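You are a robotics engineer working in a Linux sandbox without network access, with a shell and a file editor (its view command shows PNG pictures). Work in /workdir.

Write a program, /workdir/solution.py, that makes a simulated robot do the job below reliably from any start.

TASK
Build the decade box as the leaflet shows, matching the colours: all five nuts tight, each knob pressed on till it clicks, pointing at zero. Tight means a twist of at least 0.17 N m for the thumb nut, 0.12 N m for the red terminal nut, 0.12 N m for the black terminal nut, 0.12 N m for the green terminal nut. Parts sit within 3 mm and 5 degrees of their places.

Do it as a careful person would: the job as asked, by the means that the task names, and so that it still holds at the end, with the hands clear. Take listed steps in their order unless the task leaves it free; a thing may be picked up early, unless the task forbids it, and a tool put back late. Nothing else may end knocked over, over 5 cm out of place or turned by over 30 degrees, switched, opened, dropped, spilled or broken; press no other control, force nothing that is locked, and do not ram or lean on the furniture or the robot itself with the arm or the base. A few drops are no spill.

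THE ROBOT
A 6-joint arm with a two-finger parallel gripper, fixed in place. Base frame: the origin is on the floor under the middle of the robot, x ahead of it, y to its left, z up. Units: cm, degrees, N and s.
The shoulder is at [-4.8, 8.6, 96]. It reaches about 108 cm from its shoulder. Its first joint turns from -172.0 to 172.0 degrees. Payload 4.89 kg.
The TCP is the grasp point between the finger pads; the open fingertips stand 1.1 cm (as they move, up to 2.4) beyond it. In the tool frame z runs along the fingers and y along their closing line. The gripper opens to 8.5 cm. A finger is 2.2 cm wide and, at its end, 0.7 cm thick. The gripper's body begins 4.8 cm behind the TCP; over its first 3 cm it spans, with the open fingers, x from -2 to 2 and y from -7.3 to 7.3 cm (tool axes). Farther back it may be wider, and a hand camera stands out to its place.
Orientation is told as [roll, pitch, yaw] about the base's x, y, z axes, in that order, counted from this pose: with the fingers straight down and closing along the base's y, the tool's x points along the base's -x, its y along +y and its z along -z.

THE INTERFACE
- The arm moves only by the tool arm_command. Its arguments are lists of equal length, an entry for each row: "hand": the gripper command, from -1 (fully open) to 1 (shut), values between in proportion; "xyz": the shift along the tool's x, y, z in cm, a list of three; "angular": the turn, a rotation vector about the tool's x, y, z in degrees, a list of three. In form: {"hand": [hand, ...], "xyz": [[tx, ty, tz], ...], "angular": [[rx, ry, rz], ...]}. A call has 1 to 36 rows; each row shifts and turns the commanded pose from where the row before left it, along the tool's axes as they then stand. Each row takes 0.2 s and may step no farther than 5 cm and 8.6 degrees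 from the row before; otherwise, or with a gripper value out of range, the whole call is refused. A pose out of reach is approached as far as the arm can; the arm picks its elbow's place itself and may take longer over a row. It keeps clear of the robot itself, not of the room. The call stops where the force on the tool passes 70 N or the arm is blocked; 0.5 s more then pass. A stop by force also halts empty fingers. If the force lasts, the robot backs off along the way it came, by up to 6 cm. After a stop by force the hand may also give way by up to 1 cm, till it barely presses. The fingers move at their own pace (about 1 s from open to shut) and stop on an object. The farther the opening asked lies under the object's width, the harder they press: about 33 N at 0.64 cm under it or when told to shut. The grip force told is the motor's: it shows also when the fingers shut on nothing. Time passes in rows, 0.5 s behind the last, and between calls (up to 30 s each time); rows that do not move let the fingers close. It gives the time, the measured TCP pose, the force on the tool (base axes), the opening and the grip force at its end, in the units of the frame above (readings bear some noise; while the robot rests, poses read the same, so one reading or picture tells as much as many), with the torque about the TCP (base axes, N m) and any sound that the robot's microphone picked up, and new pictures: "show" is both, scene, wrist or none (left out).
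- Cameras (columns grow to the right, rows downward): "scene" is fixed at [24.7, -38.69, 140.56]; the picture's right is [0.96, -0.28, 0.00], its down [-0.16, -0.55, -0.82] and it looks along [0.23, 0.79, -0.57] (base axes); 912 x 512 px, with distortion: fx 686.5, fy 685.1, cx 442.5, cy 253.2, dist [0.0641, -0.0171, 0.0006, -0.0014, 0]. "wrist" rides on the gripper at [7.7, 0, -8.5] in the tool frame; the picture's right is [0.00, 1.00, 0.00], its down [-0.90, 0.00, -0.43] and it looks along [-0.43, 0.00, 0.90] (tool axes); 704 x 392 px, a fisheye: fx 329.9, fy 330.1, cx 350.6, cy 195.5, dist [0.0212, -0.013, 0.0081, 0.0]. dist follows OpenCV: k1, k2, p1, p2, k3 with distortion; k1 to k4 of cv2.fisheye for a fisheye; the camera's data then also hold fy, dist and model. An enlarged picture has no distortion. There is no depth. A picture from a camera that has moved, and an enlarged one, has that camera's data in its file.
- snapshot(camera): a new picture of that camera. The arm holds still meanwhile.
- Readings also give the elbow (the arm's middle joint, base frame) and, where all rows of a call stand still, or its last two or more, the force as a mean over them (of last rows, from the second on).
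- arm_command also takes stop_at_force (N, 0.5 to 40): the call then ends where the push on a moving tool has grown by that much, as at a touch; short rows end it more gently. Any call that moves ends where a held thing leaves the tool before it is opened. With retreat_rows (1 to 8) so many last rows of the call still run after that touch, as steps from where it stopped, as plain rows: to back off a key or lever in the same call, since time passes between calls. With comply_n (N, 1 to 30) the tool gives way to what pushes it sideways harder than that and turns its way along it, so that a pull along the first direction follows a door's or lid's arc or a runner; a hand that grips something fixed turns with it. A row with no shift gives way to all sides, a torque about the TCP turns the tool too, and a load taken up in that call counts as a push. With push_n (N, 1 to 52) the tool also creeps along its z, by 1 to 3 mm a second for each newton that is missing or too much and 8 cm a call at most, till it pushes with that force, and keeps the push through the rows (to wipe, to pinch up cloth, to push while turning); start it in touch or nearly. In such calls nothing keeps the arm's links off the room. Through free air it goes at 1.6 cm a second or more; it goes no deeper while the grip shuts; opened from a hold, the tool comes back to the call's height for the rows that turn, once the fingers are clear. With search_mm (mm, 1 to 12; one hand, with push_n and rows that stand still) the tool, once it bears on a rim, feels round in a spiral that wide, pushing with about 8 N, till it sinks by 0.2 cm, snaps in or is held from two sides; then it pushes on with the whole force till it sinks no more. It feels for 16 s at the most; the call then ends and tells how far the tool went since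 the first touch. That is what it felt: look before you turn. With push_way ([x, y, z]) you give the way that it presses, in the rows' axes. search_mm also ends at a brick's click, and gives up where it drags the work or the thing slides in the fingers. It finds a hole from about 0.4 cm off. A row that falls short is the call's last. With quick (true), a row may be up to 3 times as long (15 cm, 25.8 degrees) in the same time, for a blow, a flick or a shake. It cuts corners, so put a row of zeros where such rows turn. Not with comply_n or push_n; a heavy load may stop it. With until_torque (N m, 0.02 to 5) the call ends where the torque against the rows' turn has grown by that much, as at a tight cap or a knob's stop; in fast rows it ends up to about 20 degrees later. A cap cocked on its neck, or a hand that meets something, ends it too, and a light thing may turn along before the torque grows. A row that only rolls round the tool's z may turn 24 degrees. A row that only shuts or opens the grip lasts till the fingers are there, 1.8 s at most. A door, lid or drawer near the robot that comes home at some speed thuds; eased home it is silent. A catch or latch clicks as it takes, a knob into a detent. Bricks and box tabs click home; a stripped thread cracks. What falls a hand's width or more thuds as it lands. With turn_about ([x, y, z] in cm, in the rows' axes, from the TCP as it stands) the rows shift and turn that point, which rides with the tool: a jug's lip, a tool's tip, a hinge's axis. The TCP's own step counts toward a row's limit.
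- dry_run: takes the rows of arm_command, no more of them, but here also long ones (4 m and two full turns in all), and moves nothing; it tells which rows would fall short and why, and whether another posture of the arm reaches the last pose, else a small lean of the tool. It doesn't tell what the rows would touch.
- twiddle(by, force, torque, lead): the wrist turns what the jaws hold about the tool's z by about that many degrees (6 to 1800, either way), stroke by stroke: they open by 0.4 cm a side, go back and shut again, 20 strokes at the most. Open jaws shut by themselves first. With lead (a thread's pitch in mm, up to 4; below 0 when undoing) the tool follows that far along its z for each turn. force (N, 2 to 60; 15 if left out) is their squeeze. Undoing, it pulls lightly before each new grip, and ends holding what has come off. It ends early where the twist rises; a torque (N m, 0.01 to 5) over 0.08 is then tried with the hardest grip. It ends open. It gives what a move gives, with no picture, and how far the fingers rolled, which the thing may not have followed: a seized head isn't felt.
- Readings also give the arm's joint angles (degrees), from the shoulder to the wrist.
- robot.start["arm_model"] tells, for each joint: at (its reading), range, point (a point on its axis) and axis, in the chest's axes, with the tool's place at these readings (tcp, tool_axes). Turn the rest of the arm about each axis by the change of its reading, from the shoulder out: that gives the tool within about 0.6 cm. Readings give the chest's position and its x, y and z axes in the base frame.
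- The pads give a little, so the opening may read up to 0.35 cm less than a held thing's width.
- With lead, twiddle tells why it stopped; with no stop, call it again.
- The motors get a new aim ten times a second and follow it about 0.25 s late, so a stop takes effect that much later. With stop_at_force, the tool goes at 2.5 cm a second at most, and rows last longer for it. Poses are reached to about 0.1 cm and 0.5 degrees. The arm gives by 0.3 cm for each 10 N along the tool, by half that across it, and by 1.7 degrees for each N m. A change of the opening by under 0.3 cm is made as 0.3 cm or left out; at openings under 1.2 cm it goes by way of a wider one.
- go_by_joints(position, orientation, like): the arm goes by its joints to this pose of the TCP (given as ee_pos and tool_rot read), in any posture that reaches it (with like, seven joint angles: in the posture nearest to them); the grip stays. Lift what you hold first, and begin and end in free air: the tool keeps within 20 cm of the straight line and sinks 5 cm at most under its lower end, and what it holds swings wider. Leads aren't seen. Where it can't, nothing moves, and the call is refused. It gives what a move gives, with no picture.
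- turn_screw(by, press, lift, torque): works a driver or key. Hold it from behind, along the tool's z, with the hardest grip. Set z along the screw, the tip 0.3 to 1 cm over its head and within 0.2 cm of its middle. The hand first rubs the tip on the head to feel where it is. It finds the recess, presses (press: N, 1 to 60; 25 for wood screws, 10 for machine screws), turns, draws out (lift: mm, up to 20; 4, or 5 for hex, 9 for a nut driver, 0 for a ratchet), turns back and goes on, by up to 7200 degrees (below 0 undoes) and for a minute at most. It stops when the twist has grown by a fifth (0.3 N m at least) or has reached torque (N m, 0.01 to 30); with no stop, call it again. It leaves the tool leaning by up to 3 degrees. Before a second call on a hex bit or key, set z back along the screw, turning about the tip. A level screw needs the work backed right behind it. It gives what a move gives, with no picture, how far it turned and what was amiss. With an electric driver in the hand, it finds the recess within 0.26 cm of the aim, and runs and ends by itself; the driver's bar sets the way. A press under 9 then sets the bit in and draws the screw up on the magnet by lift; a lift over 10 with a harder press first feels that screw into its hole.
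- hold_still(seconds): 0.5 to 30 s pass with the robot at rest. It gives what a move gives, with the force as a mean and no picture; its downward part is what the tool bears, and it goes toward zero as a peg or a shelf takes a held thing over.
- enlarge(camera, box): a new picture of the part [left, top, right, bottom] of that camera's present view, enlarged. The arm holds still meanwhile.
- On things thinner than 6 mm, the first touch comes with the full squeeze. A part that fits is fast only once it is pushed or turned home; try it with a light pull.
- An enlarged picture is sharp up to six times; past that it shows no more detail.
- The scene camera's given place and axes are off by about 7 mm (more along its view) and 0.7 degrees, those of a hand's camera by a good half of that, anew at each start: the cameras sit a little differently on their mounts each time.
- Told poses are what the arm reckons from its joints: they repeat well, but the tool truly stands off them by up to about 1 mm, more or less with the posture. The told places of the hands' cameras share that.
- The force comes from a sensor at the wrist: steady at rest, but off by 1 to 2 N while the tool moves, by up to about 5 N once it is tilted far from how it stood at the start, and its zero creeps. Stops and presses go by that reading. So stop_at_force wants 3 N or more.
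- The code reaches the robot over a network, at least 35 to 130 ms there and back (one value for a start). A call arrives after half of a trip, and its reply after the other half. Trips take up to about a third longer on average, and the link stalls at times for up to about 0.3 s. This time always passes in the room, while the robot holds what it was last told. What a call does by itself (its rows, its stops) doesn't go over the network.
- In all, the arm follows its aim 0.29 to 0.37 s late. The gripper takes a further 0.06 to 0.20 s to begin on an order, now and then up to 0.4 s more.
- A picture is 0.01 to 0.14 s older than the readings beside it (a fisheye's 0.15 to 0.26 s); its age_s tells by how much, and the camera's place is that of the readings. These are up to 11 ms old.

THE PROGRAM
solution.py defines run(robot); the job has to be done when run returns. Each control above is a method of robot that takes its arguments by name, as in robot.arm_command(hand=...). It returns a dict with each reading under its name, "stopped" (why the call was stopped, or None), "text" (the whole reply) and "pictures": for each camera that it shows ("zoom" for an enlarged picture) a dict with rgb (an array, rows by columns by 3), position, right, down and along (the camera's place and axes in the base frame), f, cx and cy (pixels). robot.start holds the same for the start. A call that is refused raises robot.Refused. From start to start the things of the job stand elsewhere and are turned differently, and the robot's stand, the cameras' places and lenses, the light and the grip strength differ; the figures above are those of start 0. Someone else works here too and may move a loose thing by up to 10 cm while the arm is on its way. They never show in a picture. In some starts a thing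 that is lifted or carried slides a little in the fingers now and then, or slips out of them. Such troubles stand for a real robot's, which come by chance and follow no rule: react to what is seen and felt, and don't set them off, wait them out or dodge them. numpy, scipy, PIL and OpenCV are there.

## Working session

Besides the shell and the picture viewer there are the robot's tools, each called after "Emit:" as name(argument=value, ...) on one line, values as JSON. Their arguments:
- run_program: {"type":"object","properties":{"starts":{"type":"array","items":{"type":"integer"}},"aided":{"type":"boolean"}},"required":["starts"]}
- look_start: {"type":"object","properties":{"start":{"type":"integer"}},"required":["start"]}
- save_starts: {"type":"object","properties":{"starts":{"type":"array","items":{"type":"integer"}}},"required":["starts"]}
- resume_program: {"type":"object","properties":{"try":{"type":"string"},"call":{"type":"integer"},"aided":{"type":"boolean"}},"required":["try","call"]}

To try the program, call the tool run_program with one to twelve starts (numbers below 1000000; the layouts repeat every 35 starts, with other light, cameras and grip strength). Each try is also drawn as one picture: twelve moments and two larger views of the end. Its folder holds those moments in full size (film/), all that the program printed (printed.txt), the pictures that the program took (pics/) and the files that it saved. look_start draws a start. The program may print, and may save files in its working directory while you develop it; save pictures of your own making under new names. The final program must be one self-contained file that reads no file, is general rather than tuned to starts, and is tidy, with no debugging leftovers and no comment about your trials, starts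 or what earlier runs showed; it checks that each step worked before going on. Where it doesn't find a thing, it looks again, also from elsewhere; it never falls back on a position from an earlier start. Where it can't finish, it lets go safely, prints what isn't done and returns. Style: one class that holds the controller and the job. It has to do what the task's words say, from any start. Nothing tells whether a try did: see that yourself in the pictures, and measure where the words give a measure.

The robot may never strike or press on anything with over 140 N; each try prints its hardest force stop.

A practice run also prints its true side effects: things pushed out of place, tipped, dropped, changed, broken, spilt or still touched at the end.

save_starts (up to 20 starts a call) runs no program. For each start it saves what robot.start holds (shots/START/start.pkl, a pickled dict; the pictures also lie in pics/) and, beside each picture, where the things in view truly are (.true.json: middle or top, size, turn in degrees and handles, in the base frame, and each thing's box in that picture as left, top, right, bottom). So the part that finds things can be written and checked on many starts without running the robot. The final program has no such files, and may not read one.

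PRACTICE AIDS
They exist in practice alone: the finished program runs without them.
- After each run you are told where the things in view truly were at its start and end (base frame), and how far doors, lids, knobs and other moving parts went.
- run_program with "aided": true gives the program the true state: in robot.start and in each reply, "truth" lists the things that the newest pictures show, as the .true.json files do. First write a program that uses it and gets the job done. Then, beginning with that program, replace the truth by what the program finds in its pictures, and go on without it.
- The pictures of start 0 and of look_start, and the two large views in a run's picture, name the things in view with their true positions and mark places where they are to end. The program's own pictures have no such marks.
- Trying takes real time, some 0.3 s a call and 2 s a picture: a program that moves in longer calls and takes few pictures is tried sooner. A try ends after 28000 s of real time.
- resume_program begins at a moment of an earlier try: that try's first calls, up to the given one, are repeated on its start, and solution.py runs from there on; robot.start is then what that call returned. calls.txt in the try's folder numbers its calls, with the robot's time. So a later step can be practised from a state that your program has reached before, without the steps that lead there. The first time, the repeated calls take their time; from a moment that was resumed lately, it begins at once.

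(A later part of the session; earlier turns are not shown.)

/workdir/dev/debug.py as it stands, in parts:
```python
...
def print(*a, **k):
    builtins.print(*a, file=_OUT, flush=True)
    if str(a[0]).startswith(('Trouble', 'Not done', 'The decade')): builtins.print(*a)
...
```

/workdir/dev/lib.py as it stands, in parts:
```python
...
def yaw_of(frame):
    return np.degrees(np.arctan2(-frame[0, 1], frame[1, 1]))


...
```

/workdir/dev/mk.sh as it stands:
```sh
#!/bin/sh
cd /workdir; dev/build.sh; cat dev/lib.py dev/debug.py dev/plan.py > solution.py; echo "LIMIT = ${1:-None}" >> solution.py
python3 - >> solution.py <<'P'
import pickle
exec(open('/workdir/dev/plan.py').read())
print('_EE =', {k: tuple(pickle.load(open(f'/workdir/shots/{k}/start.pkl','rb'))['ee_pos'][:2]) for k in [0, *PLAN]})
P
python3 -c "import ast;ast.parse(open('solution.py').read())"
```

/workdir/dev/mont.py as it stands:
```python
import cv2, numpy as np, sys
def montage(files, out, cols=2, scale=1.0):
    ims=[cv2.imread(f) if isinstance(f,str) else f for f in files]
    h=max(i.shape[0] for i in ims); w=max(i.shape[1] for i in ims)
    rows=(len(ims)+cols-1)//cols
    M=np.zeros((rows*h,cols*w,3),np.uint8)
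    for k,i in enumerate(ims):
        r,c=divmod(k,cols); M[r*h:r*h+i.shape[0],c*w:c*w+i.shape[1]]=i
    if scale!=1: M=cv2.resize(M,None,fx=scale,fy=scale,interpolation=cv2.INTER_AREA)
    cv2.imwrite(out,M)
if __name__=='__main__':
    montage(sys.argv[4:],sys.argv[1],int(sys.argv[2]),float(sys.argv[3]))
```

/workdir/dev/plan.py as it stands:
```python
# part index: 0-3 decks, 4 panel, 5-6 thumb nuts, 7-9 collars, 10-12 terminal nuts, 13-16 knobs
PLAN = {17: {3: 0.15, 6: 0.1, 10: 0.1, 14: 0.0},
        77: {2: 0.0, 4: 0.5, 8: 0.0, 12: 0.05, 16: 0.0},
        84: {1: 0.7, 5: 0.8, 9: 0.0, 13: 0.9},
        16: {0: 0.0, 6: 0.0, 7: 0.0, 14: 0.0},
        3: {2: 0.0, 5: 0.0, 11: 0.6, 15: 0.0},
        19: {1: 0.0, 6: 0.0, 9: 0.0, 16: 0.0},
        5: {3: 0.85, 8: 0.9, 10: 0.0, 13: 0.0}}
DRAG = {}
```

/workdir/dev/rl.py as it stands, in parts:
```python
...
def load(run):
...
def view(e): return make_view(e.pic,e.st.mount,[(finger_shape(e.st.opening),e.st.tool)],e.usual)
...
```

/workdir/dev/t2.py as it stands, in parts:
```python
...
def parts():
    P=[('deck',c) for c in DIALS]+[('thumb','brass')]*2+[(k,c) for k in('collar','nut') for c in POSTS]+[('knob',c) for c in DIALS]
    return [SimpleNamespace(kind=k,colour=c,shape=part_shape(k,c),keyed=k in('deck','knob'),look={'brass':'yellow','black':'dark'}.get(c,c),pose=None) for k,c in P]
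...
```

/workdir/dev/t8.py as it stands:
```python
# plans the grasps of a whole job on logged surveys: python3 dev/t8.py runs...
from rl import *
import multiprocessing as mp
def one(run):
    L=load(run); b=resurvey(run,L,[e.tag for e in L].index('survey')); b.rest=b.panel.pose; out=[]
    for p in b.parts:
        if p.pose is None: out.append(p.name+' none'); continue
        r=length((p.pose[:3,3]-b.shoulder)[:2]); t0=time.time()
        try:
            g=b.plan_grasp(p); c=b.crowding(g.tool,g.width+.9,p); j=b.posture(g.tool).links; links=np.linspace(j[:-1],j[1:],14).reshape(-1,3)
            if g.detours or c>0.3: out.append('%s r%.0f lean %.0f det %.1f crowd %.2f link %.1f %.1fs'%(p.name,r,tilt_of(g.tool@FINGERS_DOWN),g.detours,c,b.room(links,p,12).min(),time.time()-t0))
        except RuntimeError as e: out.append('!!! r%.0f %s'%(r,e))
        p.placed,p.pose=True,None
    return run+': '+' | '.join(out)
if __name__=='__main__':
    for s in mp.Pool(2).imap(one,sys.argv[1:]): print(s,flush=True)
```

```bash
cd /workdir && cp dev/plan.py dev/plan_026.py && printf 'PLAN = {}\nDRAG = {}\n' > dev/plan.py && dev/mk.sh && tail -5 solution.py && cd dev && OMP_NUM_THREADS=1 timeout 500 python3 t8.py 026_start0 026_start77 | cut -c1-300; cd .. ; rm -rf dev/src_027; cp -r src dev/src_027
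```

```text
    finally: pickle.dump(_LOG, open('log.pkl', 'wb')); pickle.dump(_CALLS, open('calls.pkl', 'wb'))
PLAN = {}
DRAG = {}
LIMIT = None
_EE = {0: (23.8, 43.8)}
026_start0: yellow knob r100 lean 30 det 1.0 crowd 1.48 link 9.5 0.7s
026_start77: yellow knob r89 lean 15 det 1.0 crowd 0.00 link 12.0 0.5s
```

Emit:
run_program(starts=[20,21,22,23,24,25,26,27,28,29,30,31], aided=false)

```text
start 20: the program ran to its end; ended at 1060 s after 463 calls; force stops 0; side effects: none; picture: runs/027_start20/film.png
truly, at the start (base frame, cm): steel case middle [57.2, 50.7, 77.3], turned 95.0 degrees; red switch deck middle [61.4, 74.7, 76.7], turned -12.0 degrees; yellow switch deck middle [33.1, 67.7, 76.7], turned 111.0 degrees; green switch deck middle [53.8, 70.7, 76.7], turned 28.0 degrees; blue switch deck middle [42.9, 68.7, 76.7], turned 20.0 degrees; dial panel middle [43.0, 51.0, 76.8], turned -87.0 degrees; red terminal collar middle [33.0, 53.3, 74.6], turned 56.0 degrees; black terminal collar middle [32.6, 61.3, 74.6], turned 37.0 degrees; green terminal collar middle [61.7, 18.1, 74.6], turned -117.0 degrees; thumb nut middle [62.2, 32.8, 74.8], turned 13.0 degrees; thumb nut middle [55.8, 17.9, 74.8], turned 166.0 degrees; red terminal nut middle [56.0, 36.3, 75.0], turned -167.0 degrees; black terminal nut middle [49.0, 34.4, 75.0], turned -97.0 degrees; green terminal nut middle [45.0, 33.4, 75.0], turned -36.0 degrees; red pointer knob middle [47.9, 74.9, 74.9], turned -50.0 degrees; yellow pointer knob middle [80.1, 68.4, 74.9], turned 85.0 degrees
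truly, at the end (base frame, cm): steel case middle [57.2, 50.7, 77.3], turned 95.0 degrees; dial panel middle [57.2, 50.7, 79.8], turned 95.0 degrees; red terminal collar middle [60.7, 46.8, 79.2], turned 32.0 degrees; black terminal collar middle [60.4, 51.0, 79.2], turned 11.0 degrees; green terminal collar middle [60.0, 55.2, 79.2], turned -82.0 degrees; thumb nut middle [60.0, 60.1, 79.4], turned 23.0 degrees; thumb nut middle [61.6, 42.0, 79.4], turned 178.0 degrees; red terminal nut middle [60.8, 46.8, 80.9], turned 179.0 degrees; black terminal nut middle [60.4, 51.0, 80.9], turned -142.0 degrees; green terminal nut middle [60.0, 55.2, 80.9], turned -51.0 degrees; red pointer knob middle [55.6, 43.7, 79.7], turned 96.0 degrees; yellow pointer knob middle [55.2, 48.3, 79.7], turned 94.0 degrees; green pointer knob middle [54.8, 52.9, 79.7], turned 93.0 degrees; blue pointer knob middle [54.5, 57.4, 79.7], turned 94.0 degrees; panel rest middle [43.0, 51.0, 74.7], turned -87.0 degrees; decade box leaflet middle [83.8, 42.1, 87.3], turned -87.0 degrees
The decade box is built.

start 21: the program ran to its end; ended at 1031 s after 438 calls; force stops 0; side effects: none; picture: runs/027_start21/film.png
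truly, at the start (base frame, cm): steel case middle [62.7, 33.0, 77.3], turned -99.0 degrees; red switch deck middle [70.4, 49.0, 76.7], turned 65.0 degrees; yellow switch deck middle [45.5, 58.9, 76.7], turned 38.0 degrees; green switch deck middle [61.1, 61.9, 76.7], turned 85.0 degrees; blue switch deck middle [83.5, 57.9, 76.7], turned -129.0 degrees; dial panel middle [43.8, 37.9, 76.8], turned -66.0 degrees; red terminal collar middle [69.3, 15.3, 74.6], turned 0.0 degrees; black terminal collar middle [40.9, 18.2, 74.6], turned 133.0 degrees; green terminal collar middle [63.8, 9.9, 74.6], turned -163.0 degrees; thumb nut middle [75.2, 30.6, 74.8], turned -65.0 degrees; thumb nut middle [74.5, 18.2, 74.8], turned 48.0 degrees; red terminal nut middle [48.6, 16.3, 75.0], turned 97.0 degrees; black terminal nut middle [59.2, 16.0, 75.0], turned -70.0 degrees; green terminal nut middle [46.3, 22.7, 75.0], turned 137.0 degrees; red pointer knob middle [51.2, 59.9, 74.9], turned -175.0 degrees; yellow pointer knob middle [71.2, 58.9, 74.9], turned -65.0 degrees
truly, at the end (base frame, cm): steel case middle [62.6, 33.1, 77.3], turned -99.0 degrees; dial panel middle [62.5, 33.1, 79.8], turned -99.0 degrees; red terminal collar middle [60.0, 37.7, 79.2], turned 22.0 degrees; black terminal collar middle [59.4, 33.5, 79.2], turned 155.0 degrees; green terminal collar middle [58.8, 29.4, 79.2], turned -142.0 degrees; thumb nut middle [60.4, 42.6, 79.4], turned -66.0 degrees; thumb nut middle [57.6, 24.6, 79.4], turned 57.0 degrees; red terminal nut middle [60.1, 37.7, 80.9], turned 98.0 degrees; black terminal nut middle [59.4, 33.5, 80.9], turned -67.0 degrees; green terminal nut middle [58.8, 29.4, 80.9], turned 111.0 degrees; red pointer knob middle [65.9, 39.6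, 79.7], turned -100.0 degrees; yellow pointer knob middle [65.2, 35.0, 79.7], turned -100.0 degrees; green pointer knob middle [64.4, 30.5, 79.7], turned -99.0 degrees; blue pointer knob middle [63.8, 25.9, 79.7], turned -98.0 degrees; decade box leaflet middle [89.1, 32.2, 87.3], turned -90.0 degrees; panel rest middle [43.8, 37.9, 74.7], turned -66.0 degrees
The decade box is built.

start 22: the program ran to its end; ended at 1112 s after 470 calls; force stops 0; side effects: none; picture: runs/027_start22/film.png
truly, at the start (base frame, cm): steel case middle [63.2, 41.7, 77.3], turned -84.0 degrees; red switch deck middle [38.6, 55.0, 76.7], turned 59.0 degrees; yellow switch deck middle [38.2, 32.2, 76.7], turned 178.0 degrees; green switch deck middle [69.8, 59.8, 76.7], turned -53.0 degrees; blue switch deck middle [39.0, 46.1, 76.7], turned -24.0 degrees; dial panel middle [48.6, 40.8, 76.8], turned -89.0 degrees; red terminal collar middle [62.8, 18.7, 74.6], turned -94.0 degrees; black terminal collar middle [55.1, 21.8, 74.6], turned 8.0 degrees; green terminal collar middle [72.8, 11.3, 74.6], turned -61.0 degrees; thumb nut middle [68.0, 25.1, 74.8], turned -171.0 degrees; thumb nut middle [76.7, 34.5, 74.8], turned 101.0 degrees; red terminal nut middle [44.3, 23.2, 75.0], turned -129.0 degrees; black terminal nut middle [57.6, 13.3, 75.0], turned -154.0 degrees; green terminal nut middle [63.1, 24.8, 75.0], turned 110.0 degrees; red pointer knob middle [50.6, 55.3, 74.9], turned -27.0 degrees; yellow pointer knob middle [58.7, 59.1, 74.9], turned -7.0 degrees
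truly, at the end (base frame, cm): steel case middle [63.1, 41.7, 77.3], turned -85.0 degrees; dial panel middle [63.1, 41.6, 79.8], turned -85.0 degrees; red terminal collar middle [59.5, 45.6, 79.2], turned -97.0 degrees; black terminal collar middle [59.9, 41.4, 79.2], turned 13.0 degrees; green terminal collar middle [60.3, 37.1, 79.2], turned -26.0 degrees; thumb nut middle [60.3, 32.3, 79.4], turned 171.0 degrees; thumb nut middle [58.6, 50.4, 79.4], turned 87.0 degrees; red terminal nut middle [59.5, 45.5, 80.9], turned -142.0 degrees; black terminal nut middle [59.9, 41.4, 80.9], turned -140.0 degrees; green terminal nut middle [60.3, 37.2, 80.9], turned 93.0 degrees; red pointer knob middle [64.7, 48.7, 79.7], turned -83.0 degrees; yellow pointer knob middle [65.1, 44.2, 79.7], turned -84.0 degrees; green pointer knob middle [65.5, 39.5, 79.7], turned -84.0 degrees; blue pointer knob middle [66.0, 35.1, 79.7], turned -82.0 degrees; panel rest middle [48.6, 40.8, 74.7], turned -89.0 degrees; decade box leaflet middle [90.6, 39.5, 87.3], turned -86.0 degrees
Trouble: the green deck slipped out of the fingers.
Trouble: the fingers didn't close on the red collar.
The decade box is built.

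start 23: the program ran to its end; ended at 1283 s after 520 calls; force stops 0; side effects: none; picture: runs/027_start23/film.png
truly, at the start (base frame, cm): steel case middle [63.3, 51.0, 77.3], turned -89.0 degrees; red switch deck middle [70.5, 71.1, 76.7], turned -17.0 degrees; yellow switch deck middle [77.9, 75.3, 76.7], turned -93.0 degrees; green switch deck middle [74.0, 47.6, 76.7], turned 61.0 degrees; blue switch deck middle [49.1, 71.1, 76.7], turned -45.0 degrees; dial panel middle [49.1, 48.7, 76.8], turned -91.0 degrees; red terminal collar middle [57.0, 29.1, 74.6], turned -129.0 degrees; black terminal collar middle [38.8, 30.0, 74.6], turned -10.0 degrees; green terminal collar middle [36.6, 35.8, 74.6], turned 14.0 degrees; thumb nut middle [69.3, 35.8, 74.8], turned 120.0 degrees; thumb nut middle [62.6, 33.7, 74.8], turned 1.0 degrees; red terminal nut middle [58.0, 34.2, 75.0], turned -75.0 degrees; black terminal nut middle [71.9, 22.3, 75.0], turned -25.0 degrees; green terminal nut middle [49.6, 33.8, 75.0], turned -69.0 degrees; red pointer knob middle [52.0, 63.9, 74.9], turned 134.0 degrees; yellow pointer knob middle [64.4, 66.5, 74.9], turned 144.0 degrees
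truly, at the end (base frame, cm): steel case middle [63.2, 51.0, 77.3], turned -89.0 degrees; dial panel middle [63.3, 51.1, 79.8], turned -89.0 degrees; red terminal collar middle [60.0, 55.2, 79.2], turned -97.0 degrees; black terminal collar middle [60.1, 51.0, 79.2], turned -10.0 degrees; green terminal collar middle [60.1, 46.8, 79.2], turned 14.0 degrees; thumb nut middle [59.5, 60.1, 79.4], turned 130.0 degrees; thumb nut middle [59.8, 41.9, 79.4], turned -24.0 degrees; red terminal nut middle [60.0, 55.2, 80.9], turned -90.0 degrees; black terminal nut middle [60.0, 51.0, 80.9], turned -43.0 degrees; green terminal nut middle [60.1, 46.8, 80.9], turned -82.0 degrees; red pointer knob middle [65.4, 58.0, 79.7], turned -90.0 degrees; yellow pointer knob middle [65.4, 53.4, 79.7], turned -90.0 degrees; green pointer knob middle [65.4, 48.7, 79.7], turned -89.0 degrees; blue pointer knob middle [65.6, 44.2, 79.7], turned -89.0 degrees; panel rest middle [49.1, 48.7, 74.7], turned -91.0 degrees; decade box leaflet middle [90.0, 44.0, 87.3], turned -83.0 degrees
Trouble: the green deck slipped out of the fingers.
Trouble: the green terminal nut slipped out of the fingers.
The decade box is built.

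start 24: the program ran to its end; ended at 1088 s after 441 calls; force stops 0; side effects: none; picture: runs/027_start24/film.png
truly, at the start (base frame, cm): steel case middle [69.5, 36.2, 77.3], turned -90.0 degrees; red switch deck middle [60.7, 54.5, 76.7], turned 109.0 degrees; yellow switch deck middle [53.1, 50.4, 76.7], turned -18.0 degrees; green switch deck middle [68.5, 53.6, 76.7], turned -172.0 degrees; blue switch deck middle [80.1, 41.8, 76.7], turned -36.0 degrees; dial panel middle [49.6, 32.2, 76.8], turned -91.0 degrees; red terminal collar middle [57.3, 10.0, 74.6], turned 60.0 degrees; black terminal collar middle [82.1, 19.3, 74.6], turned 102.0 degrees; green terminal collar middle [59.0, 31.2, 74.6], turned -58.0 degrees; thumb nut middle [68.5, 21.0, 74.8], turned 67.0 degrees; thumb nut middle [82.3, 3.5, 74.8], turned -22.0 degrees; red terminal nut middle [49.5, 13.5, 75.0], turned 133.0 degrees; black terminal nut middle [74.5, 10.1, 75.0], turned 2.0 degrees; green terminal nut middle [67.9, 8.5, 75.0], turned 71.0 degrees; red pointer knob middle [53.8, 58.6, 74.9], turned -170.0 degrees; yellow pointer knob middle [77.3, 52.4, 74.9], turned 151.0 degrees
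truly, at the end (base frame, cm): steel case middle [69.3, 36.2, 77.3], turned -90.0 degrees; dial panel middle [69.4, 36.2, 79.8], turned -90.0 degrees; red terminal collar middle [66.1, 40.4, 79.2], turned 90.0 degrees; black terminal collar middle [66.2, 36.2, 79.2], turned 104.0 degrees; green terminal collar middle [66.1, 32.0, 79.2], turned -58.0 degrees; thumb nut middle [65.7, 45.3, 79.4], turned 109.0 degrees; thumb nut middle [65.8, 27.1, 79.4], turned -15.0 degrees; red terminal nut middle [66.1, 40.4, 80.9], turned 143.0 degrees; black terminal nut middle [66.1, 36.2, 80.9], turned 14.0 degrees; green terminal nut middle [66.2, 32.0, 80.9], turned 53.0 degrees; red pointer knob middle [71.6, 43.1, 79.7], turned -90.0 degrees; yellow pointer knob middle [71.5, 38.5, 79.7], turned -90.0 degrees; green pointer knob middle [71.6, 33.9, 79.7], turned -90.0 degrees; blue pointer knob middle [71.6, 29.3, 79.7], turned -90.0 degrees; decade box leaflet middle [96.3, 37.1, 87.3], turned -87.0 degrees; panel rest middle [49.6, 32.2, 74.7], turned -91.0 degrees
The decade box is built.

start 25: the program ran to its end; ended at 115 s after 41 calls; force stops 0; side effects: none; picture: runs/027_start25/film.png
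truly, at the start (base frame, cm): steel case middle [58.9, 25.6, 77.3], turned -87.0 degrees; red switch deck middle [65.0, 42.4, 76.7], turned 82.0 degrees; yellow switch deck middle [33.1, 38.7, 76.7], turned -174.0 degrees; green switch deck middle [48.4, 45.1, 76.7], turned 29.0 degrees; blue switch deck middle [74.6, 51.0, 76.7], turned -12.0 degrees; dial panel middle [42.1, 23.8, 76.8], turned -93.0 degrees; red terminal collar middle [36.5, 8.2, 74.6], turned -50.0 degrees; black terminal collar middle [52.2, 5.0, 74.6], turned 159.0 degrees; green terminal collar middle [63.3, -0.1, 74.6], turned 109.0 degrees; thumb nut middle [67.1, 10.3, 74.8], turned 68.0 degrees; thumb nut middle [65.7, -5.9, 74.8], turned 63.0 degrees; red terminal nut middle [46.6, 8.3, 75.0], turned 142.0 degrees; black terminal nut middle [60.1, 7.4, 75.0], turned 102.0 degrees; green terminal nut middle [57.7, 3.1, 75.0], turned 132.0 degrees; red pointer knob middle [45.6, 38.2, 74.9], turned -18.0 degrees; yellow pointer knob middle [55.9, 40.1, 74.9], turned 16.0 degrees
truly, at the end (base frame, cm): steel case middle [58.9, 25.6, 77.3], turned -87.0 degrees; red switch deck middle [65.0, 42.4, 76.7], turned 82.0 degrees; yellow switch deck middle [33.1, 38.7, 76.7], turned -174.0 degrees; green switch deck middle [48.4, 45.1, 76.7], turned 29.0 degrees; blue switch deck middle [74.6, 51.0, 76.7], turned -12.0 degrees; dial panel middle [42.1, 23.8, 76.8], turned -93.0 degrees; red terminal collar middle [36.5, 8.2, 74.6], turned -50.0 degrees; black terminal collar middle [52.2, 5.0, 74.6], turned 159.0 degrees; green terminal collar middle [63.3, -0.1, 74.6], turned 109.0 degrees; thumb nut middle [67.1, 10.3, 74.8], turned 68.0 degrees; thumb nut middle [65.7, -5.9, 74.8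], turned 63.0 degrees; red terminal nut middle [46.6, 8.3, 75.0], turned 142.0 degrees; black terminal nut middle [60.1, 7.4, 75.0], turned 102.0 degrees; green terminal nut middle [57.7, 3.1, 75.0], turned 132.0 degrees; red pointer knob middle [45.6, 38.2, 74.9], turned -18.0 degrees; yellow pointer knob middle [55.9, 40.1, 74.9], turned 16.0 degrees
Trouble: the dial panel wasn't found.
Trouble: the panel wasn't seen clearly enough to calibrate the camera.
Trouble: the panel wasn't seen clearly enough to calibrate the camera.
Trouble: the dial panel wasn't found.
Not done: red deck, yellow deck, green deck, blue deck, white panel, brass thumb nut, brass thumb nut, red collar, black collar, green collar, red terminal nut, black terminal nut, green terminal nut, red knob, yellow knob, green knob, blue knob.

start 26: the program ran to its end; ended at 1043 s after 445 calls; force stops 0; side effects: none; picture: runs/027_start26/film.png
truly, at the start (base frame, cm): steel case middle [68.9, 37.2, 77.3], turned -95.0 degrees; red switch deck middle [49.4, 58.0, 76.7], turned 112.0 degrees; yellow switch deck middle [51.7, 51.2, 76.7], turned 154.0 degrees; green switch deck middle [72.3, 52.6, 76.7], turned -119.0 degrees; blue switch deck middle [65.4, 52.7, 76.7], turned -68.0 degrees; dial panel middle [53.9, 35.6, 76.8], turned -92.0 degrees; red terminal collar middle [61.2, 6.5, 74.6], turned -116.0 degrees; black terminal collar middle [79.4, 33.2, 74.6], turned 120.0 degrees; green terminal collar middle [65.4, 14.7, 74.6], turned -83.0 degrees; thumb nut middle [69.3, 22.1, 74.8], turned 7.0 degrees; thumb nut middle [78.1, 16.7, 74.8], turned 144.0 degrees; red terminal nut middle [48.7, 12.2, 75.0], turned 136.0 degrees; black terminal nut middle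 [76.0, 21.4, 75.0], turned 17.0 degrees; green terminal nut middle [53.0, 19.3, 75.0], turned 58.0 degrees; red pointer knob middle [56.1, 57.4, 74.9], turned -57.0 degrees; yellow pointer knob middle [78.0, 56.4, 74.9], turned -61.0 degrees
truly, at the end (base frame, cm): steel case middle [68.9, 37.2, 77.3], turned -95.0 degrees; dial panel middle [68.9, 37.3, 79.8], turned -95.0 degrees; red terminal collar middle [66.1, 41.7, 79.2], turned -89.0 degrees; black terminal collar middle [65.7, 37.5, 79.2], turned 115.0 degrees; green terminal collar middle [65.3, 33.3, 79.2], turned -58.0 degrees; thumb nut middle [64.5, 28.5, 79.4], turned 11.0 degrees; thumb nut middle [66.1, 46.6, 79.4], turned 150.0 degrees; red terminal nut middle [66.0, 41.7, 80.9], turned 138.0 degrees; black terminal nut middle [65.7, 37.5, 80.9], turned -9.0 degrees; green terminal nut middle [65.3, 33.3, 80.9], turned 66.0 degrees; red pointer knob middle [71.7, 43.9, 79.7], turned -96.0 degrees; yellow pointer knob middle [71.3, 39.4, 79.7], turned -94.0 degrees; green pointer knob middle [70.9, 34.8, 79.7], turned -94.0 degrees; blue pointer knob middle [70.5, 30.2, 79.7], turned -94.0 degrees; decade box leaflet middle [92.7, 41.1, 87.3], turned -88.0 degrees; panel rest middle [53.9, 35.6, 74.7], turned -92.0 degrees
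Trouble: the fingers didn't close on the red collar.
The decade box is built.

start 27: the program ran to its end; ended at 1023 s after 437 calls; force stops 0; side effects: none; picture: runs/027_start27/film.png
truly, at the start (base frame, cm): steel case middle [62.1, 39.5, 77.3], turned -93.0 degrees; red switch deck middle [41.5, 59.5, 76.7], turned 91.0 degrees; yellow switch deck middle [32.3, 55.1, 76.7], turned -24.0 degrees; green switch deck middle [65.9, 56.9, 76.7], turned -144.0 degrees; blue switch deck middle [59.4, 55.9, 76.7], turned -126.0 degrees; dial panel middle [45.9, 36.7, 76.8], turned -93.0 degrees; red terminal collar middle [32.0, 47.8, 74.6], turned 73.0 degrees; black terminal collar middle [38.5, 9.1, 74.6], turned 56.0 degrees; green terminal collar middle [41.9, 18.0, 74.6], turned 16.0 degrees; thumb nut middle [63.2, 21.8, 74.8], turned -108.0 degrees; thumb nut middle [64.9, 11.6, 74.8], turned 117.0 degrees; red terminal nut middle [36.5, 31.8, 75.0], turned 113.0 degrees; black terminal nut middle [56.3, 25.0, 75.0], turned 39.0 degrees; green terminal nut middle [51.4, 19.2, 75.0], turned 86.0 degrees; red pointer knob middle [54.1, 63.1, 74.9], turned -135.0 degrees; yellow pointer knob middle [63.6, 64.6, 74.9], turned -128.0 degrees
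truly, at the end (base frame, cm): steel case middle [62.0, 39.6, 77.3], turned -93.0 degrees; dial panel middle [62.2, 39.6, 79.8], turned -93.0 degrees; red terminal collar middle [59.0, 44.0, 79.2], turned 40.0 degrees; black terminal collar middle [58.8, 39.8, 79.2], turned 82.0 degrees; green terminal collar middle [58.6, 35.5, 79.2], turned 42.0 degrees; thumb nut middle [58.0, 30.7, 79.4], turned -100.0 degrees; thumb nut middle [58.9, 48.9, 79.4], turned 126.0 degrees; red terminal nut middle [59.1, 43.9, 80.9], turned 93.0 degrees; black terminal nut middle [58.8, 39.7, 80.9], turned 47.0 degrees; green terminal nut middle [58.6, 35.6, 80.9], turned 63.0 degrees; red pointer knob middle [64.6, 46.4, 79.7], turned -94.0 degrees; yellow pointer knob middle [64.4, 41.8, 79.7], turned -94.0 degrees; green pointer knob middle [64.2, 37.2, 79.7], turned -93.0 degrees; blue pointer knob middle [63.9, 32.5, 79.7], turned -92.0 degrees; decade box leaflet middle [86.1, 37.7, 87.3], turned -86.0 degrees; panel rest middle [45.9, 36.7, 74.7], turned -93.0 degrees
The decade box is built.

start 28: the program ran to its end; ended at 1084 s after 455 calls; force stops 0; side effects: none; picture: runs/027_start28/film.png
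truly, at the start (base frame, cm): steel case middle [70.2, 41.0, 77.3], turned -88.0 degrees; red switch deck middle [42.3, 65.0, 76.7], turned 4.0 degrees; yellow switch deck middle [43.5, 58.5, 76.7], turned 63.0 degrees; green switch deck middle [73.5, 58.5, 76.7], turned -139.0 degrees; blue switch deck middle [59.3, 58.6, 76.7], turned -157.0 degrees; dial panel middle [49.9, 38.9, 76.8], turned -112.0 degrees; red terminal collar middle [79.8, 52.9, 74.6], turned 141.0 degrees; black terminal collar middle [63.5, 21.3, 74.6], turned 80.0 degrees; green terminal collar middle [47.9, 13.7, 74.6], turned -141.0 degrees; thumb nut middle [80.8, 24.4, 74.8], turned 41.0 degrees; thumb nut middle [76.2, 9.3, 74.8], turned -41.0 degrees; red terminal nut middle [69.1, 11.8, 75.0], turned 40.0 degrees; black terminal nut middle [76.2, 20.7, 75.0], turned 31.0 degrees; green terminal nut middle [61.4, 11.2, 75.0], turned 174.0 degrees; red pointer knob middle [65.1, 66.5, 74.9], turned -83.0 degrees; yellow pointer knob middle [87.0, 64.4, 74.9], turned 43.0 degrees
truly, at the end (base frame, cm): steel case middle [70.1, 41.1, 77.3], turned -88.0 degrees; dial panel middle [70.1, 41.1, 79.8], turned -88.0 degrees; red terminal collar middle [66.8, 45.1, 79.2], turned 142.0 degrees; black terminal collar middle [66.9, 40.9, 79.2], turned 82.0 degrees; green terminal collar middle [67.0, 36.8, 79.2], turned -110.0 degrees; thumb nut middle [66.8, 31.8, 79.4], turned -37.0 degrees; thumb nut middle [66.1, 50.0, 79.4], turned -28.0 degrees; red terminal nut middle [66.7, 45.1, 80.9], turned 52.0 degrees; black terminal nut middle [66.9, 41.0, 80.9], turned 12.0 degrees; green terminal nut middle [67.0, 36.8, 80.9], turned -176.0 degrees; red pointer knob middle [72.0,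 48.0, 79.7], turned -88.0 degrees; yellow pointer knob middle [72.2, 43.5, 79.7], turned -88.0 degrees; green pointer knob middle [72.4, 38.9, 79.7], turned -86.0 degrees; blue pointer knob middle [72.6, 34.3, 79.7], turned -87.0 degrees; decade box leaflet middle [96.3, 37.0, 87.3], turned -97.0 degrees; panel rest middle [49.9, 38.9, 74.7], turned -112.0 degrees
Trouble: the red deck isn't where it was.
The decade box is built.

start 29: the program ran to its end; ended at 1387 s after 545 calls; force stops 0; side effects: none; picture: runs/027_start29/film.png
truly, at the start (base frame, cm): steel case middle [55.2, 6.1, 77.3], turned 6.0 degrees; red switch deck middle [44.3, 58.3, 76.7], turned 58.0 degrees; yellow switch deck middle [72.6, 50.8, 76.7], turned -44.0 degrees; green switch deck middle [73.2, 59.8, 76.7], turned -9.0 degrees; blue switch deck middle [55.1, 51.7, 76.7], turned -71.0 degrees; dial panel middle [55.8, 36.0, 76.8], turned -79.0 degrees; red terminal collar middle [85.3, 7.8, 74.6], turned -15.0 degrees; black terminal collar middle [50.1, 20.3, 74.6], turned 169.0 degrees; green terminal collar middle [42.1, 38.6, 74.6], turned 160.0 degrees; thumb nut middle [69.7, 27.9, 74.8], turned -24.0 degrees; thumb nut middle [75.6, 12.5, 74.8], turned 28.0 degrees; red terminal nut middle [43.6, 31.2, 75.0], turned 112.0 degrees; black terminal nut middle [75.2, 20.5, 75.0], turned 70.0 degrees; green terminal nut middle [55.9, 16.0, 75.0], turned 147.0 degrees; red pointer knob middle [60.8, 56.0, 74.9], turned -41.0 degrees; yellow pointer knob middle [78.4, 36.1, 74.9], turned 154.0 degrees
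truly, at the end (base frame, cm): steel case middle [55.1, 6.1, 77.3], turned 6.0 degrees; dial panel middle [55.1, 6.1, 79.8], turned 6.0 degrees; red terminal collar middle [51.3, 2.4, 79.2], turned -39.0 degrees; black terminal collar middle [55.4, 2.9, 79.2], turned 145.0 degrees; green terminal collar middle [59.6, 3.3, 79.2], turned 106.0 degrees; thumb nut middle [46.5, 1.6, 79.4], turned -67.0 degrees; thumb nut middle [64.6, 3.4, 79.4], turned -5.0 degrees; red terminal nut middle [51.3, 2.5, 80.9], turned 51.0 degrees; black terminal nut middle [55.5, 2.9, 80.9], turned 88.0 degrees; green terminal nut middle [59.7, 3.3, 80.9], turned 77.0 degrees; red pointer knob middle [48.1, 7.5, 79.7], turned 7.0 degrees; yellow pointer knob middle [52.7, 8.0, 79.7], turned 7.0 degrees; green pointer knob middle [57.2, 8.5, 79.7], turned 7.0 degrees; blue pointer knob middle [61.8, 9.0, 79.7], turned 6.0 degrees; clear guard middle [73.0, -14.2, 77.5], turned 0.0 degrees; brown can capacitor middle [65.9, -22.8, 77.4], turned -90.0 degrees
Trouble: the red deck isn't where it was.
Trouble: the blue deck slipped out of the fingers.
Trouble: the blue deck slipped out of the fingers.
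Trouble: the red terminal nut slipped out of the fingers.
Trouble: the green knob slipped out of the fingers.
The decade box is built.

start 30: the program ran to its end; ended at 1055 s after 439 calls; force stops 0; side effects: none; picture: runs/027_start30/film.png
truly, at the start (base frame, cm): steel case middle [63.0, 47.8, 77.3], turned -82.0 degrees; red switch deck middle [64.4, 63.3, 76.7], turned -57.0 degrees; yellow switch deck middle [41.3, 66.5, 76.7], turned -142.0 degrees; green switch deck middle [71.4, 63.5, 76.7], turned 75.0 degrees; blue switch deck middle [51.8, 66.7, 76.7], turned -114.0 degrees; dial panel middle [48.0, 51.2, 76.8], turned -90.0 degrees; red terminal collar middle [43.6, 34.7, 74.6], turned 83.0 degrees; black terminal collar middle [38.1, 51.1, 74.6], turned -85.0 degrees; green terminal collar middle [70.2, 25.9, 74.6], turned -159.0 degrees; thumb nut middle [63.0, 27.8, 74.8], turned -77.0 degrees; thumb nut middle [85.5, 23.5, 74.8], turned -92.0 degrees; red terminal nut middle [58.5, 18.7, 75.0], turned 81.0 degrees; black terminal nut middle [48.3, 34.9, 75.0], turned -148.0 degrees; green terminal nut middle [52.4, 28.6, 75.0], turned 103.0 degrees; red pointer knob middle [57.1, 70.8, 74.9], turned 175.0 degrees; yellow pointer knob middle [70.8, 69.3, 74.9], turned -150.0 degrees
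truly, at the end (base frame, cm): steel case middle [62.9, 47.7, 77.3], turned -82.0 degrees; dial panel middle [63.0, 47.7, 79.8], turned -82.0 degrees; red terminal collar middle [59.1, 51.4, 79.2], turned 92.0 degrees; black terminal collar middle [59.7, 47.2, 79.2], turned -108.0 degrees; green terminal collar middle [60.3, 43.1, 79.2], turned -150.0 degrees; thumb nut middle [60.5, 38.2, 79.4], turned -93.0 degrees; thumb nut middle [58.1, 56.2, 79.4], turned -45.0 degrees; red terminal nut middle [59.1, 51.4, 80.9], turned 102.0 degrees; black terminal nut middle [59.7, 47.3, 80.9], turned -156.0 degrees; green terminal nut middle [60.3, 43.1, 80.9], turned 92.0 degrees; red pointer knob middle [64.2, 54.8, 79.7], turned -84.0 degrees; yellow pointer knob middle [64.8, 50.3, 79.7], turned -83.0 degrees; green pointer knob middle [65.4, 45.8, 79.7], turned -83.0 degrees; blue pointer knob middle [65.9, 41.2, 79.7], turned -83.0 degrees; panel rest middle [48.0, 51.2, 74.7], turned -90.0 degrees; decade box leaflet middle [88.7, 50.2, 87.3], turned -90.0 degrees
The decade box is built.

start 31: the program ran to its end; ended at 1059 s after 458 calls; force stops 0; side effects: none; picture: runs/027_start31/film.png
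truly, at the start (base frame, cm): steel case middle [53.8, -45.6, 77.3], turned -152.0 degrees; red switch deck middle [54.8, -22.6, 76.7], turned -20.0 degrees; yellow switch deck middle [28.7, -32.3, 76.7], turned -19.0 degrees; green switch deck middle [49.5, -13.6, 76.7], turned 143.0 degrees; blue switch deck middle [75.9, -35.8, 76.7], turned 26.0 degrees; dial panel middle [41.7, -33.7, 76.8], turned -134.0 degrees; red terminal collar middle [19.2, -45.2, 74.6], turned -64.0 degrees; black terminal collar middle [27.4, -56.3, 74.6], turned -52.0 degrees; green terminal collar middle [32.8, -54.3, 74.6], turned -169.0 degrees; thumb nut middle [48.2, -62.1, 74.8], turned 58.0 degrees; thumb nut middle [39.0, -66.6, 74.8], turned -158.0 degrees; red terminal nut middle [21.2, -51.1, 75.0], turned 23.0 degrees; black terminal nut middle [31.0, -49.7, 75.0], turned 135.0 degrees; green terminal nut middle [39.7, -58.8, 75.0], turned -142.0 degrees; red pointer knob middle [62.7, -23.3, 74.9], turned -157.0 degrees; yellow pointer knob middle [67.9, -34.9, 74.9], turned 51.0 degrees
truly, at the end (base frame, cm): steel case middle [53.8, -45.5, 77.3], turned -152.0 degrees; dial panel middle [53.7, -45.5, 79.8], turned -152.0 degrees; red terminal collar middle [56.0, -40.7, 79.2], turned -36.0 degrees; black terminal collar middle [52.2, -42.7, 79.2], turned -23.0 degrees; green terminal collar middle [48.6, -44.7, 79.2], turned -143.0 degrees; thumb nut middle [44.0, -46.6, 79.4], turned 4.0 degrees; thumb nut middle [60.1, -38.1, 79.4], turned -148.0 degrees; red terminal nut middle [56.0, -40.7, 80.9], turned 34.0 degrees; black terminal nut middle [52.3, -42.7, 80.9], turned 143.0 degrees; green terminal nut middle [48.5, -44.7, 80.9], turned -167.0 degrees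; red pointer knob middle [60.9, -44.3, 79.7], turned -151.0 degrees; yellow pointer knob middle [56.9, -46.4, 79.7], turned -154.0 degrees; green pointer knob middle [52.8, -48.6, 79.7], turned -153.0 degrees; blue pointer knob middle [48.8, -50.7, 79.7], turned -155.0 degrees; decade box leaflet middle [75.2, -61.4, 87.3], turned -126.0 degrees; panel rest middle [41.7, -33.7, 74.7], turned -134.0 degrees
Trouble: the blue knob isn't where it was.
The decade box is built.
```

```bash
cd /workdir && cut -c1-200 runs/027_start25/debug.txt | head -40; cd dev; cat > _a.py <<'E'
from rl import *
L=load('027_start25')
print([(i,e.tag,e.pic['rgb'].shape[:2]) for i,e in enumerate(L)])
ims=[]
for i in [0,1,2,3,4,5,6,7,8,9,10,11]:
    e=L[i]; v=view(e); print(i,e.tag,v.mat,None if e.st.parts[4][1] is None else (e.st.parts[4][1][:3,3],yaw_of(e.st.parts[4][1])))
    ims.append(cv2.resize(e.pic['rgb'][...,::-1],(440,245)))
cv2.imwrite('/workdir/view/a.png',np.vstack([np.hstack(ims[i:i+3]) for i in range(0,12,3)]))
E
python3 _a.py
```

```text
Trouble: the dial panel wasn't found.
Trouble: the panel wasn't seen clearly enough to calibrate the camera.
Trouble: the panel wasn't seen clearly enough to calibrate the camera.
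Trouble: the dial panel wasn't found.
Not done: red deck, yellow deck, green deck, blue deck, white panel, brass thumb nut, brass thumb nut, red collar, black collar, green collar, red terminal nut, black terminal nut, green terminal nut,
[(0, 'find_panel', (392, 704)), (1, 'find_panel', (392, 704)), (2, 'find_panel', (392, 704)), (3, 'find_panel', (392, 704)), (4, 'find_panel', (392, 704)), (5, 'find_panel', (392, 704)), (6, 'find_panel', (392, 704)), (7, 'find_panel', (392, 704)), (8, 'find_panel', (392, 704)), (9, 'calibrate', (392, 704)), (10, 'calibrate', (392, 704)), (11, 'calibrate', (704, 704)), (12, 'calibrate', (704, 704)), (13, 'calibrate', (704, 704)), (14, 'calibrate', (704, 704)), (15, 'find_panel', (392, 704)), (16, 'find_panel', (392, 704)), (17, 'find_panel', (392, 704)), (18, 'find_panel', (392, 704)), (19, 'calibrate', (392, 704)), (20, 'calibrate', (392, 704)), (21, 'calibrate', (704, 704)), (22, 'calibrate', (704, 704)), (23, 'calibrate', (704, 704)), (24, 'calibrate', (704, 704)), (25, 'find_panel', (392, 704)), (26, 'find_panel', (392, 704)), (27, 'find_panel', (392, 704)), (28, 'find_panel', (392, 704)), (29, 'find_panel', (392, 704))]
0 find_panel [150.    172.785 182.335] None
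1 find_panel [142.    163.919 173.148] None
2 find_panel [152.    175.457 185.571] None
3 find_panel [130.    150.    157.934] None
4 find_panel [151.    173.937 183.423] None
5 find_panel [147.    169.458 178.957] None
6 find_panel [138.    159.309 168.293] None
7 find_panel [148.    170.846 180.889] None
8 find_panel [136.    156.847 165.215] None
9 calibrate [133.    154.533 163.4  ] (array([86.946, 66.925, 75.987]), np.float64(-90.3219519660069))
10 calibrate [137.    158.311 167.221] (array([86.946, 66.925, 75.987]), np.float64(-90.3219519660069))
11 calibrate [ 87.    101.359 106.823] (array([86.946, 66.925, 75.987]), np.float64(-90.3219519660069))
```

View /workdir/view/a.png

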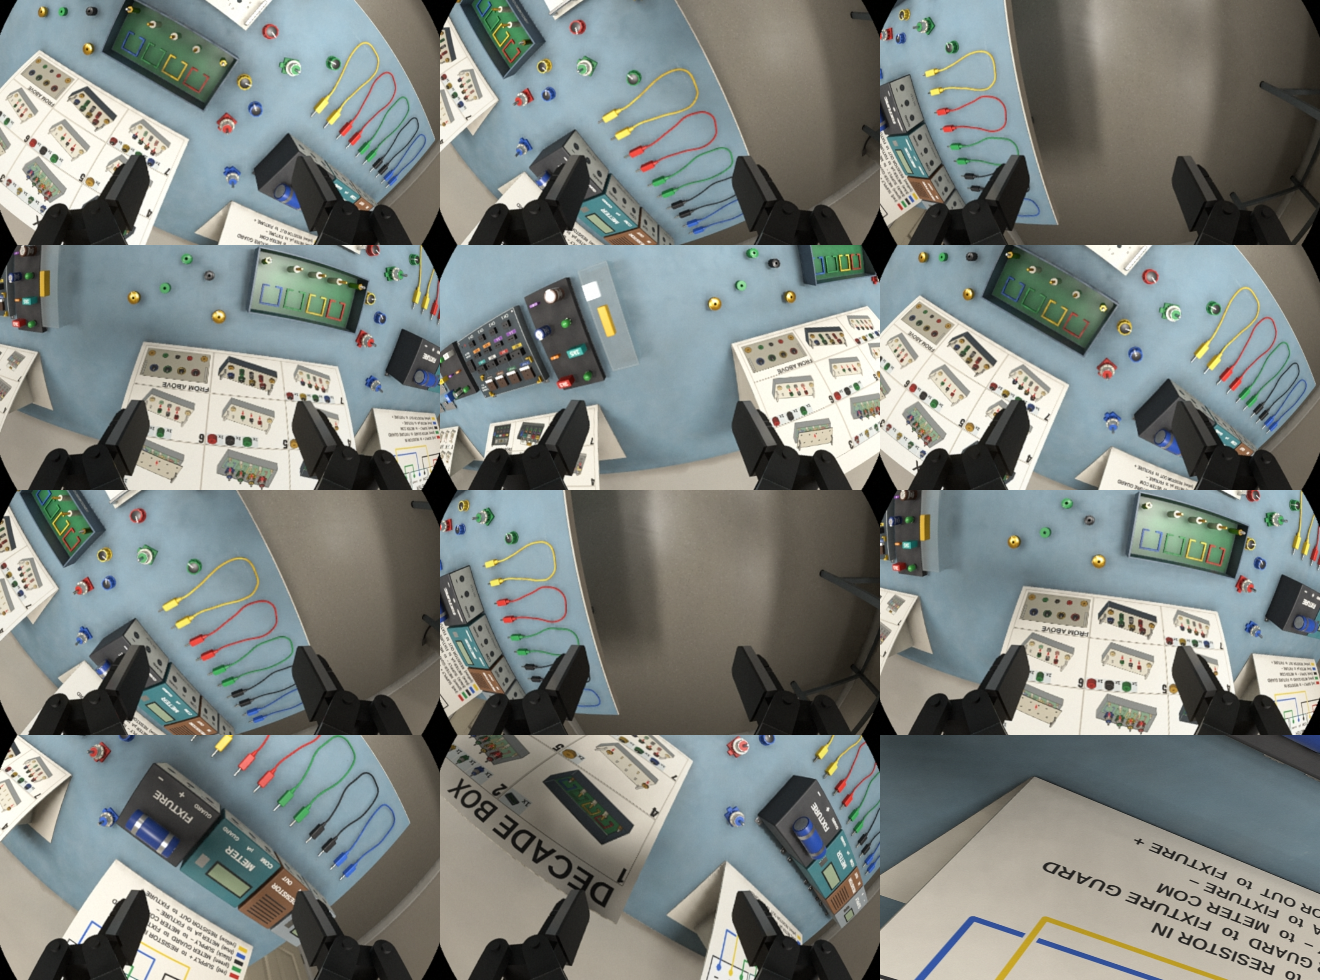

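Emit:
save_starts(starts=[20,21,22,23,24,25,26,27,28,29,30,31,60,95,130,64,66,99,101,165])

```text
shots/20: start.pkl, pics/000_scene.true.json, pics/000_wrist.true.json
shots/21: start.pkl, pics/000_scene.true.json, pics/000_wrist.true.json
shots/22: start.pkl, pics/000_scene.true.json, pics/000_wrist.true.json
shots/23: start.pkl, pics/000_scene.true.json, pics/000_wrist.true.json
shots/24: start.pkl, pics/000_scene.true.json, pics/000_wrist.true.json
shots/25: start.pkl, pics/000_scene.true.json, pics/000_wrist.true.json
shots/26: start.pkl, pics/000_scene.true.json, pics/000_wrist.true.json
shots/27: start.pkl, pics/000_scene.true.json, pics/000_wrist.true.json
shots/28: start.pkl, pics/000_scene.true.json, pics/000_wrist.true.json
shots/29: start.pkl, pics/000_scene.true.json, pics/000_wrist.true.json
shots/30: start.pkl, pics/000_scene.true.json, pics/000_wrist.true.json
shots/31: start.pkl, pics/000_scene.true.json, pics/000_wrist.true.json
shots/60: start.pkl, pics/000_scene.true.json, pics/000_wrist.true.json
shots/95: start.pkl, pics/000_scene.true.json, pics/000_wrist.true.json
shots/130: start.pkl, pics/000_scene.true.json, pics/000_wrist.true.json
shots/64: start.pkl, pics/000_scene.true.json, pics/000_wrist.true.json
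shots/66: start.pkl, pics/000_scene.true.json, pics/000_wrist.true.json
shots/99: start.pkl, pics/000_scene.true.json, pics/000_wrist.true.json
shots/101: start.pkl, pics/000_scene.true.json, pics/000_wrist.true.json
shots/165: start.pkl, pics/000_scene.true.json, pics/000_wrist.true.json
```

```bash
cd /workdir/dev && cat shots.py; ls ../shots/0 ../shots/0/pics; python3 -c "
import json;print(json.load(open('../shots/0/pics/000_scene.true.json'))[:2] if isinstance(json.load(open('../shots/0/pics/000_scene.true.json')),list) else list(json.load(open('../shots/0/pics/000_scene.true.json')).items())[:2])" | cut -c1-600
```

```text
from rl import *
import json
KS=list(range(20))+list(range(35,55))+list(range(70,90))+list(range(105,125))
def shot(k):
    s=pickle.load(open(f'/workdir/shots/{k}/start.pkl','rb')); T=json.load(open(f'/workdir/shots/{k}/pics/000_wrist.true.json'))['things']
    return s,T
def pose_of(t): return pose([*t['centre'][:2],t['foot_top_z'][0]],t['yaw'])
../shots/0:
pics
start.pkl

../shots/0/pics:
000_scene.json
000_scene.png
000_scene.true.json
000_wrist.json
000_wrist.png
000_wrist.true.json
[('time_s', 0.0), ('things', [{'name': 'steel case', 'centre': [64.7, 39.6, 77.3], 'size': [22.0, 11.2, 6.7], 'yaw': -90.0, 'tilt': 0, 'foot_top_z': [74.0, 80.7], 'box': [485, 236, 610, 350]}, {'name': 'red switch deck', 'centre': [64.6, 60.1, 76.7], 'size': [3.0, 3.7, 5.3], 'yaw': -29.0, 'tilt': 0, 'foot_top_z': [74.0, 79.3], 'box': [486, 207, 505, 239]}, {'name': 'yellow switch deck', 'centre': [37.7, 38.9, 76.7], 'size': [3.0, 3.7, 5.3], 'yaw': -62.0, 'tilt': 0, 'foot_top_z': [74.0, 79.3], 'box': [364, 304, 392, 342]}, {'name': 'green switch deck', 'centre': [45.7, 57.9, 76.7], 'size': [3.0
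```

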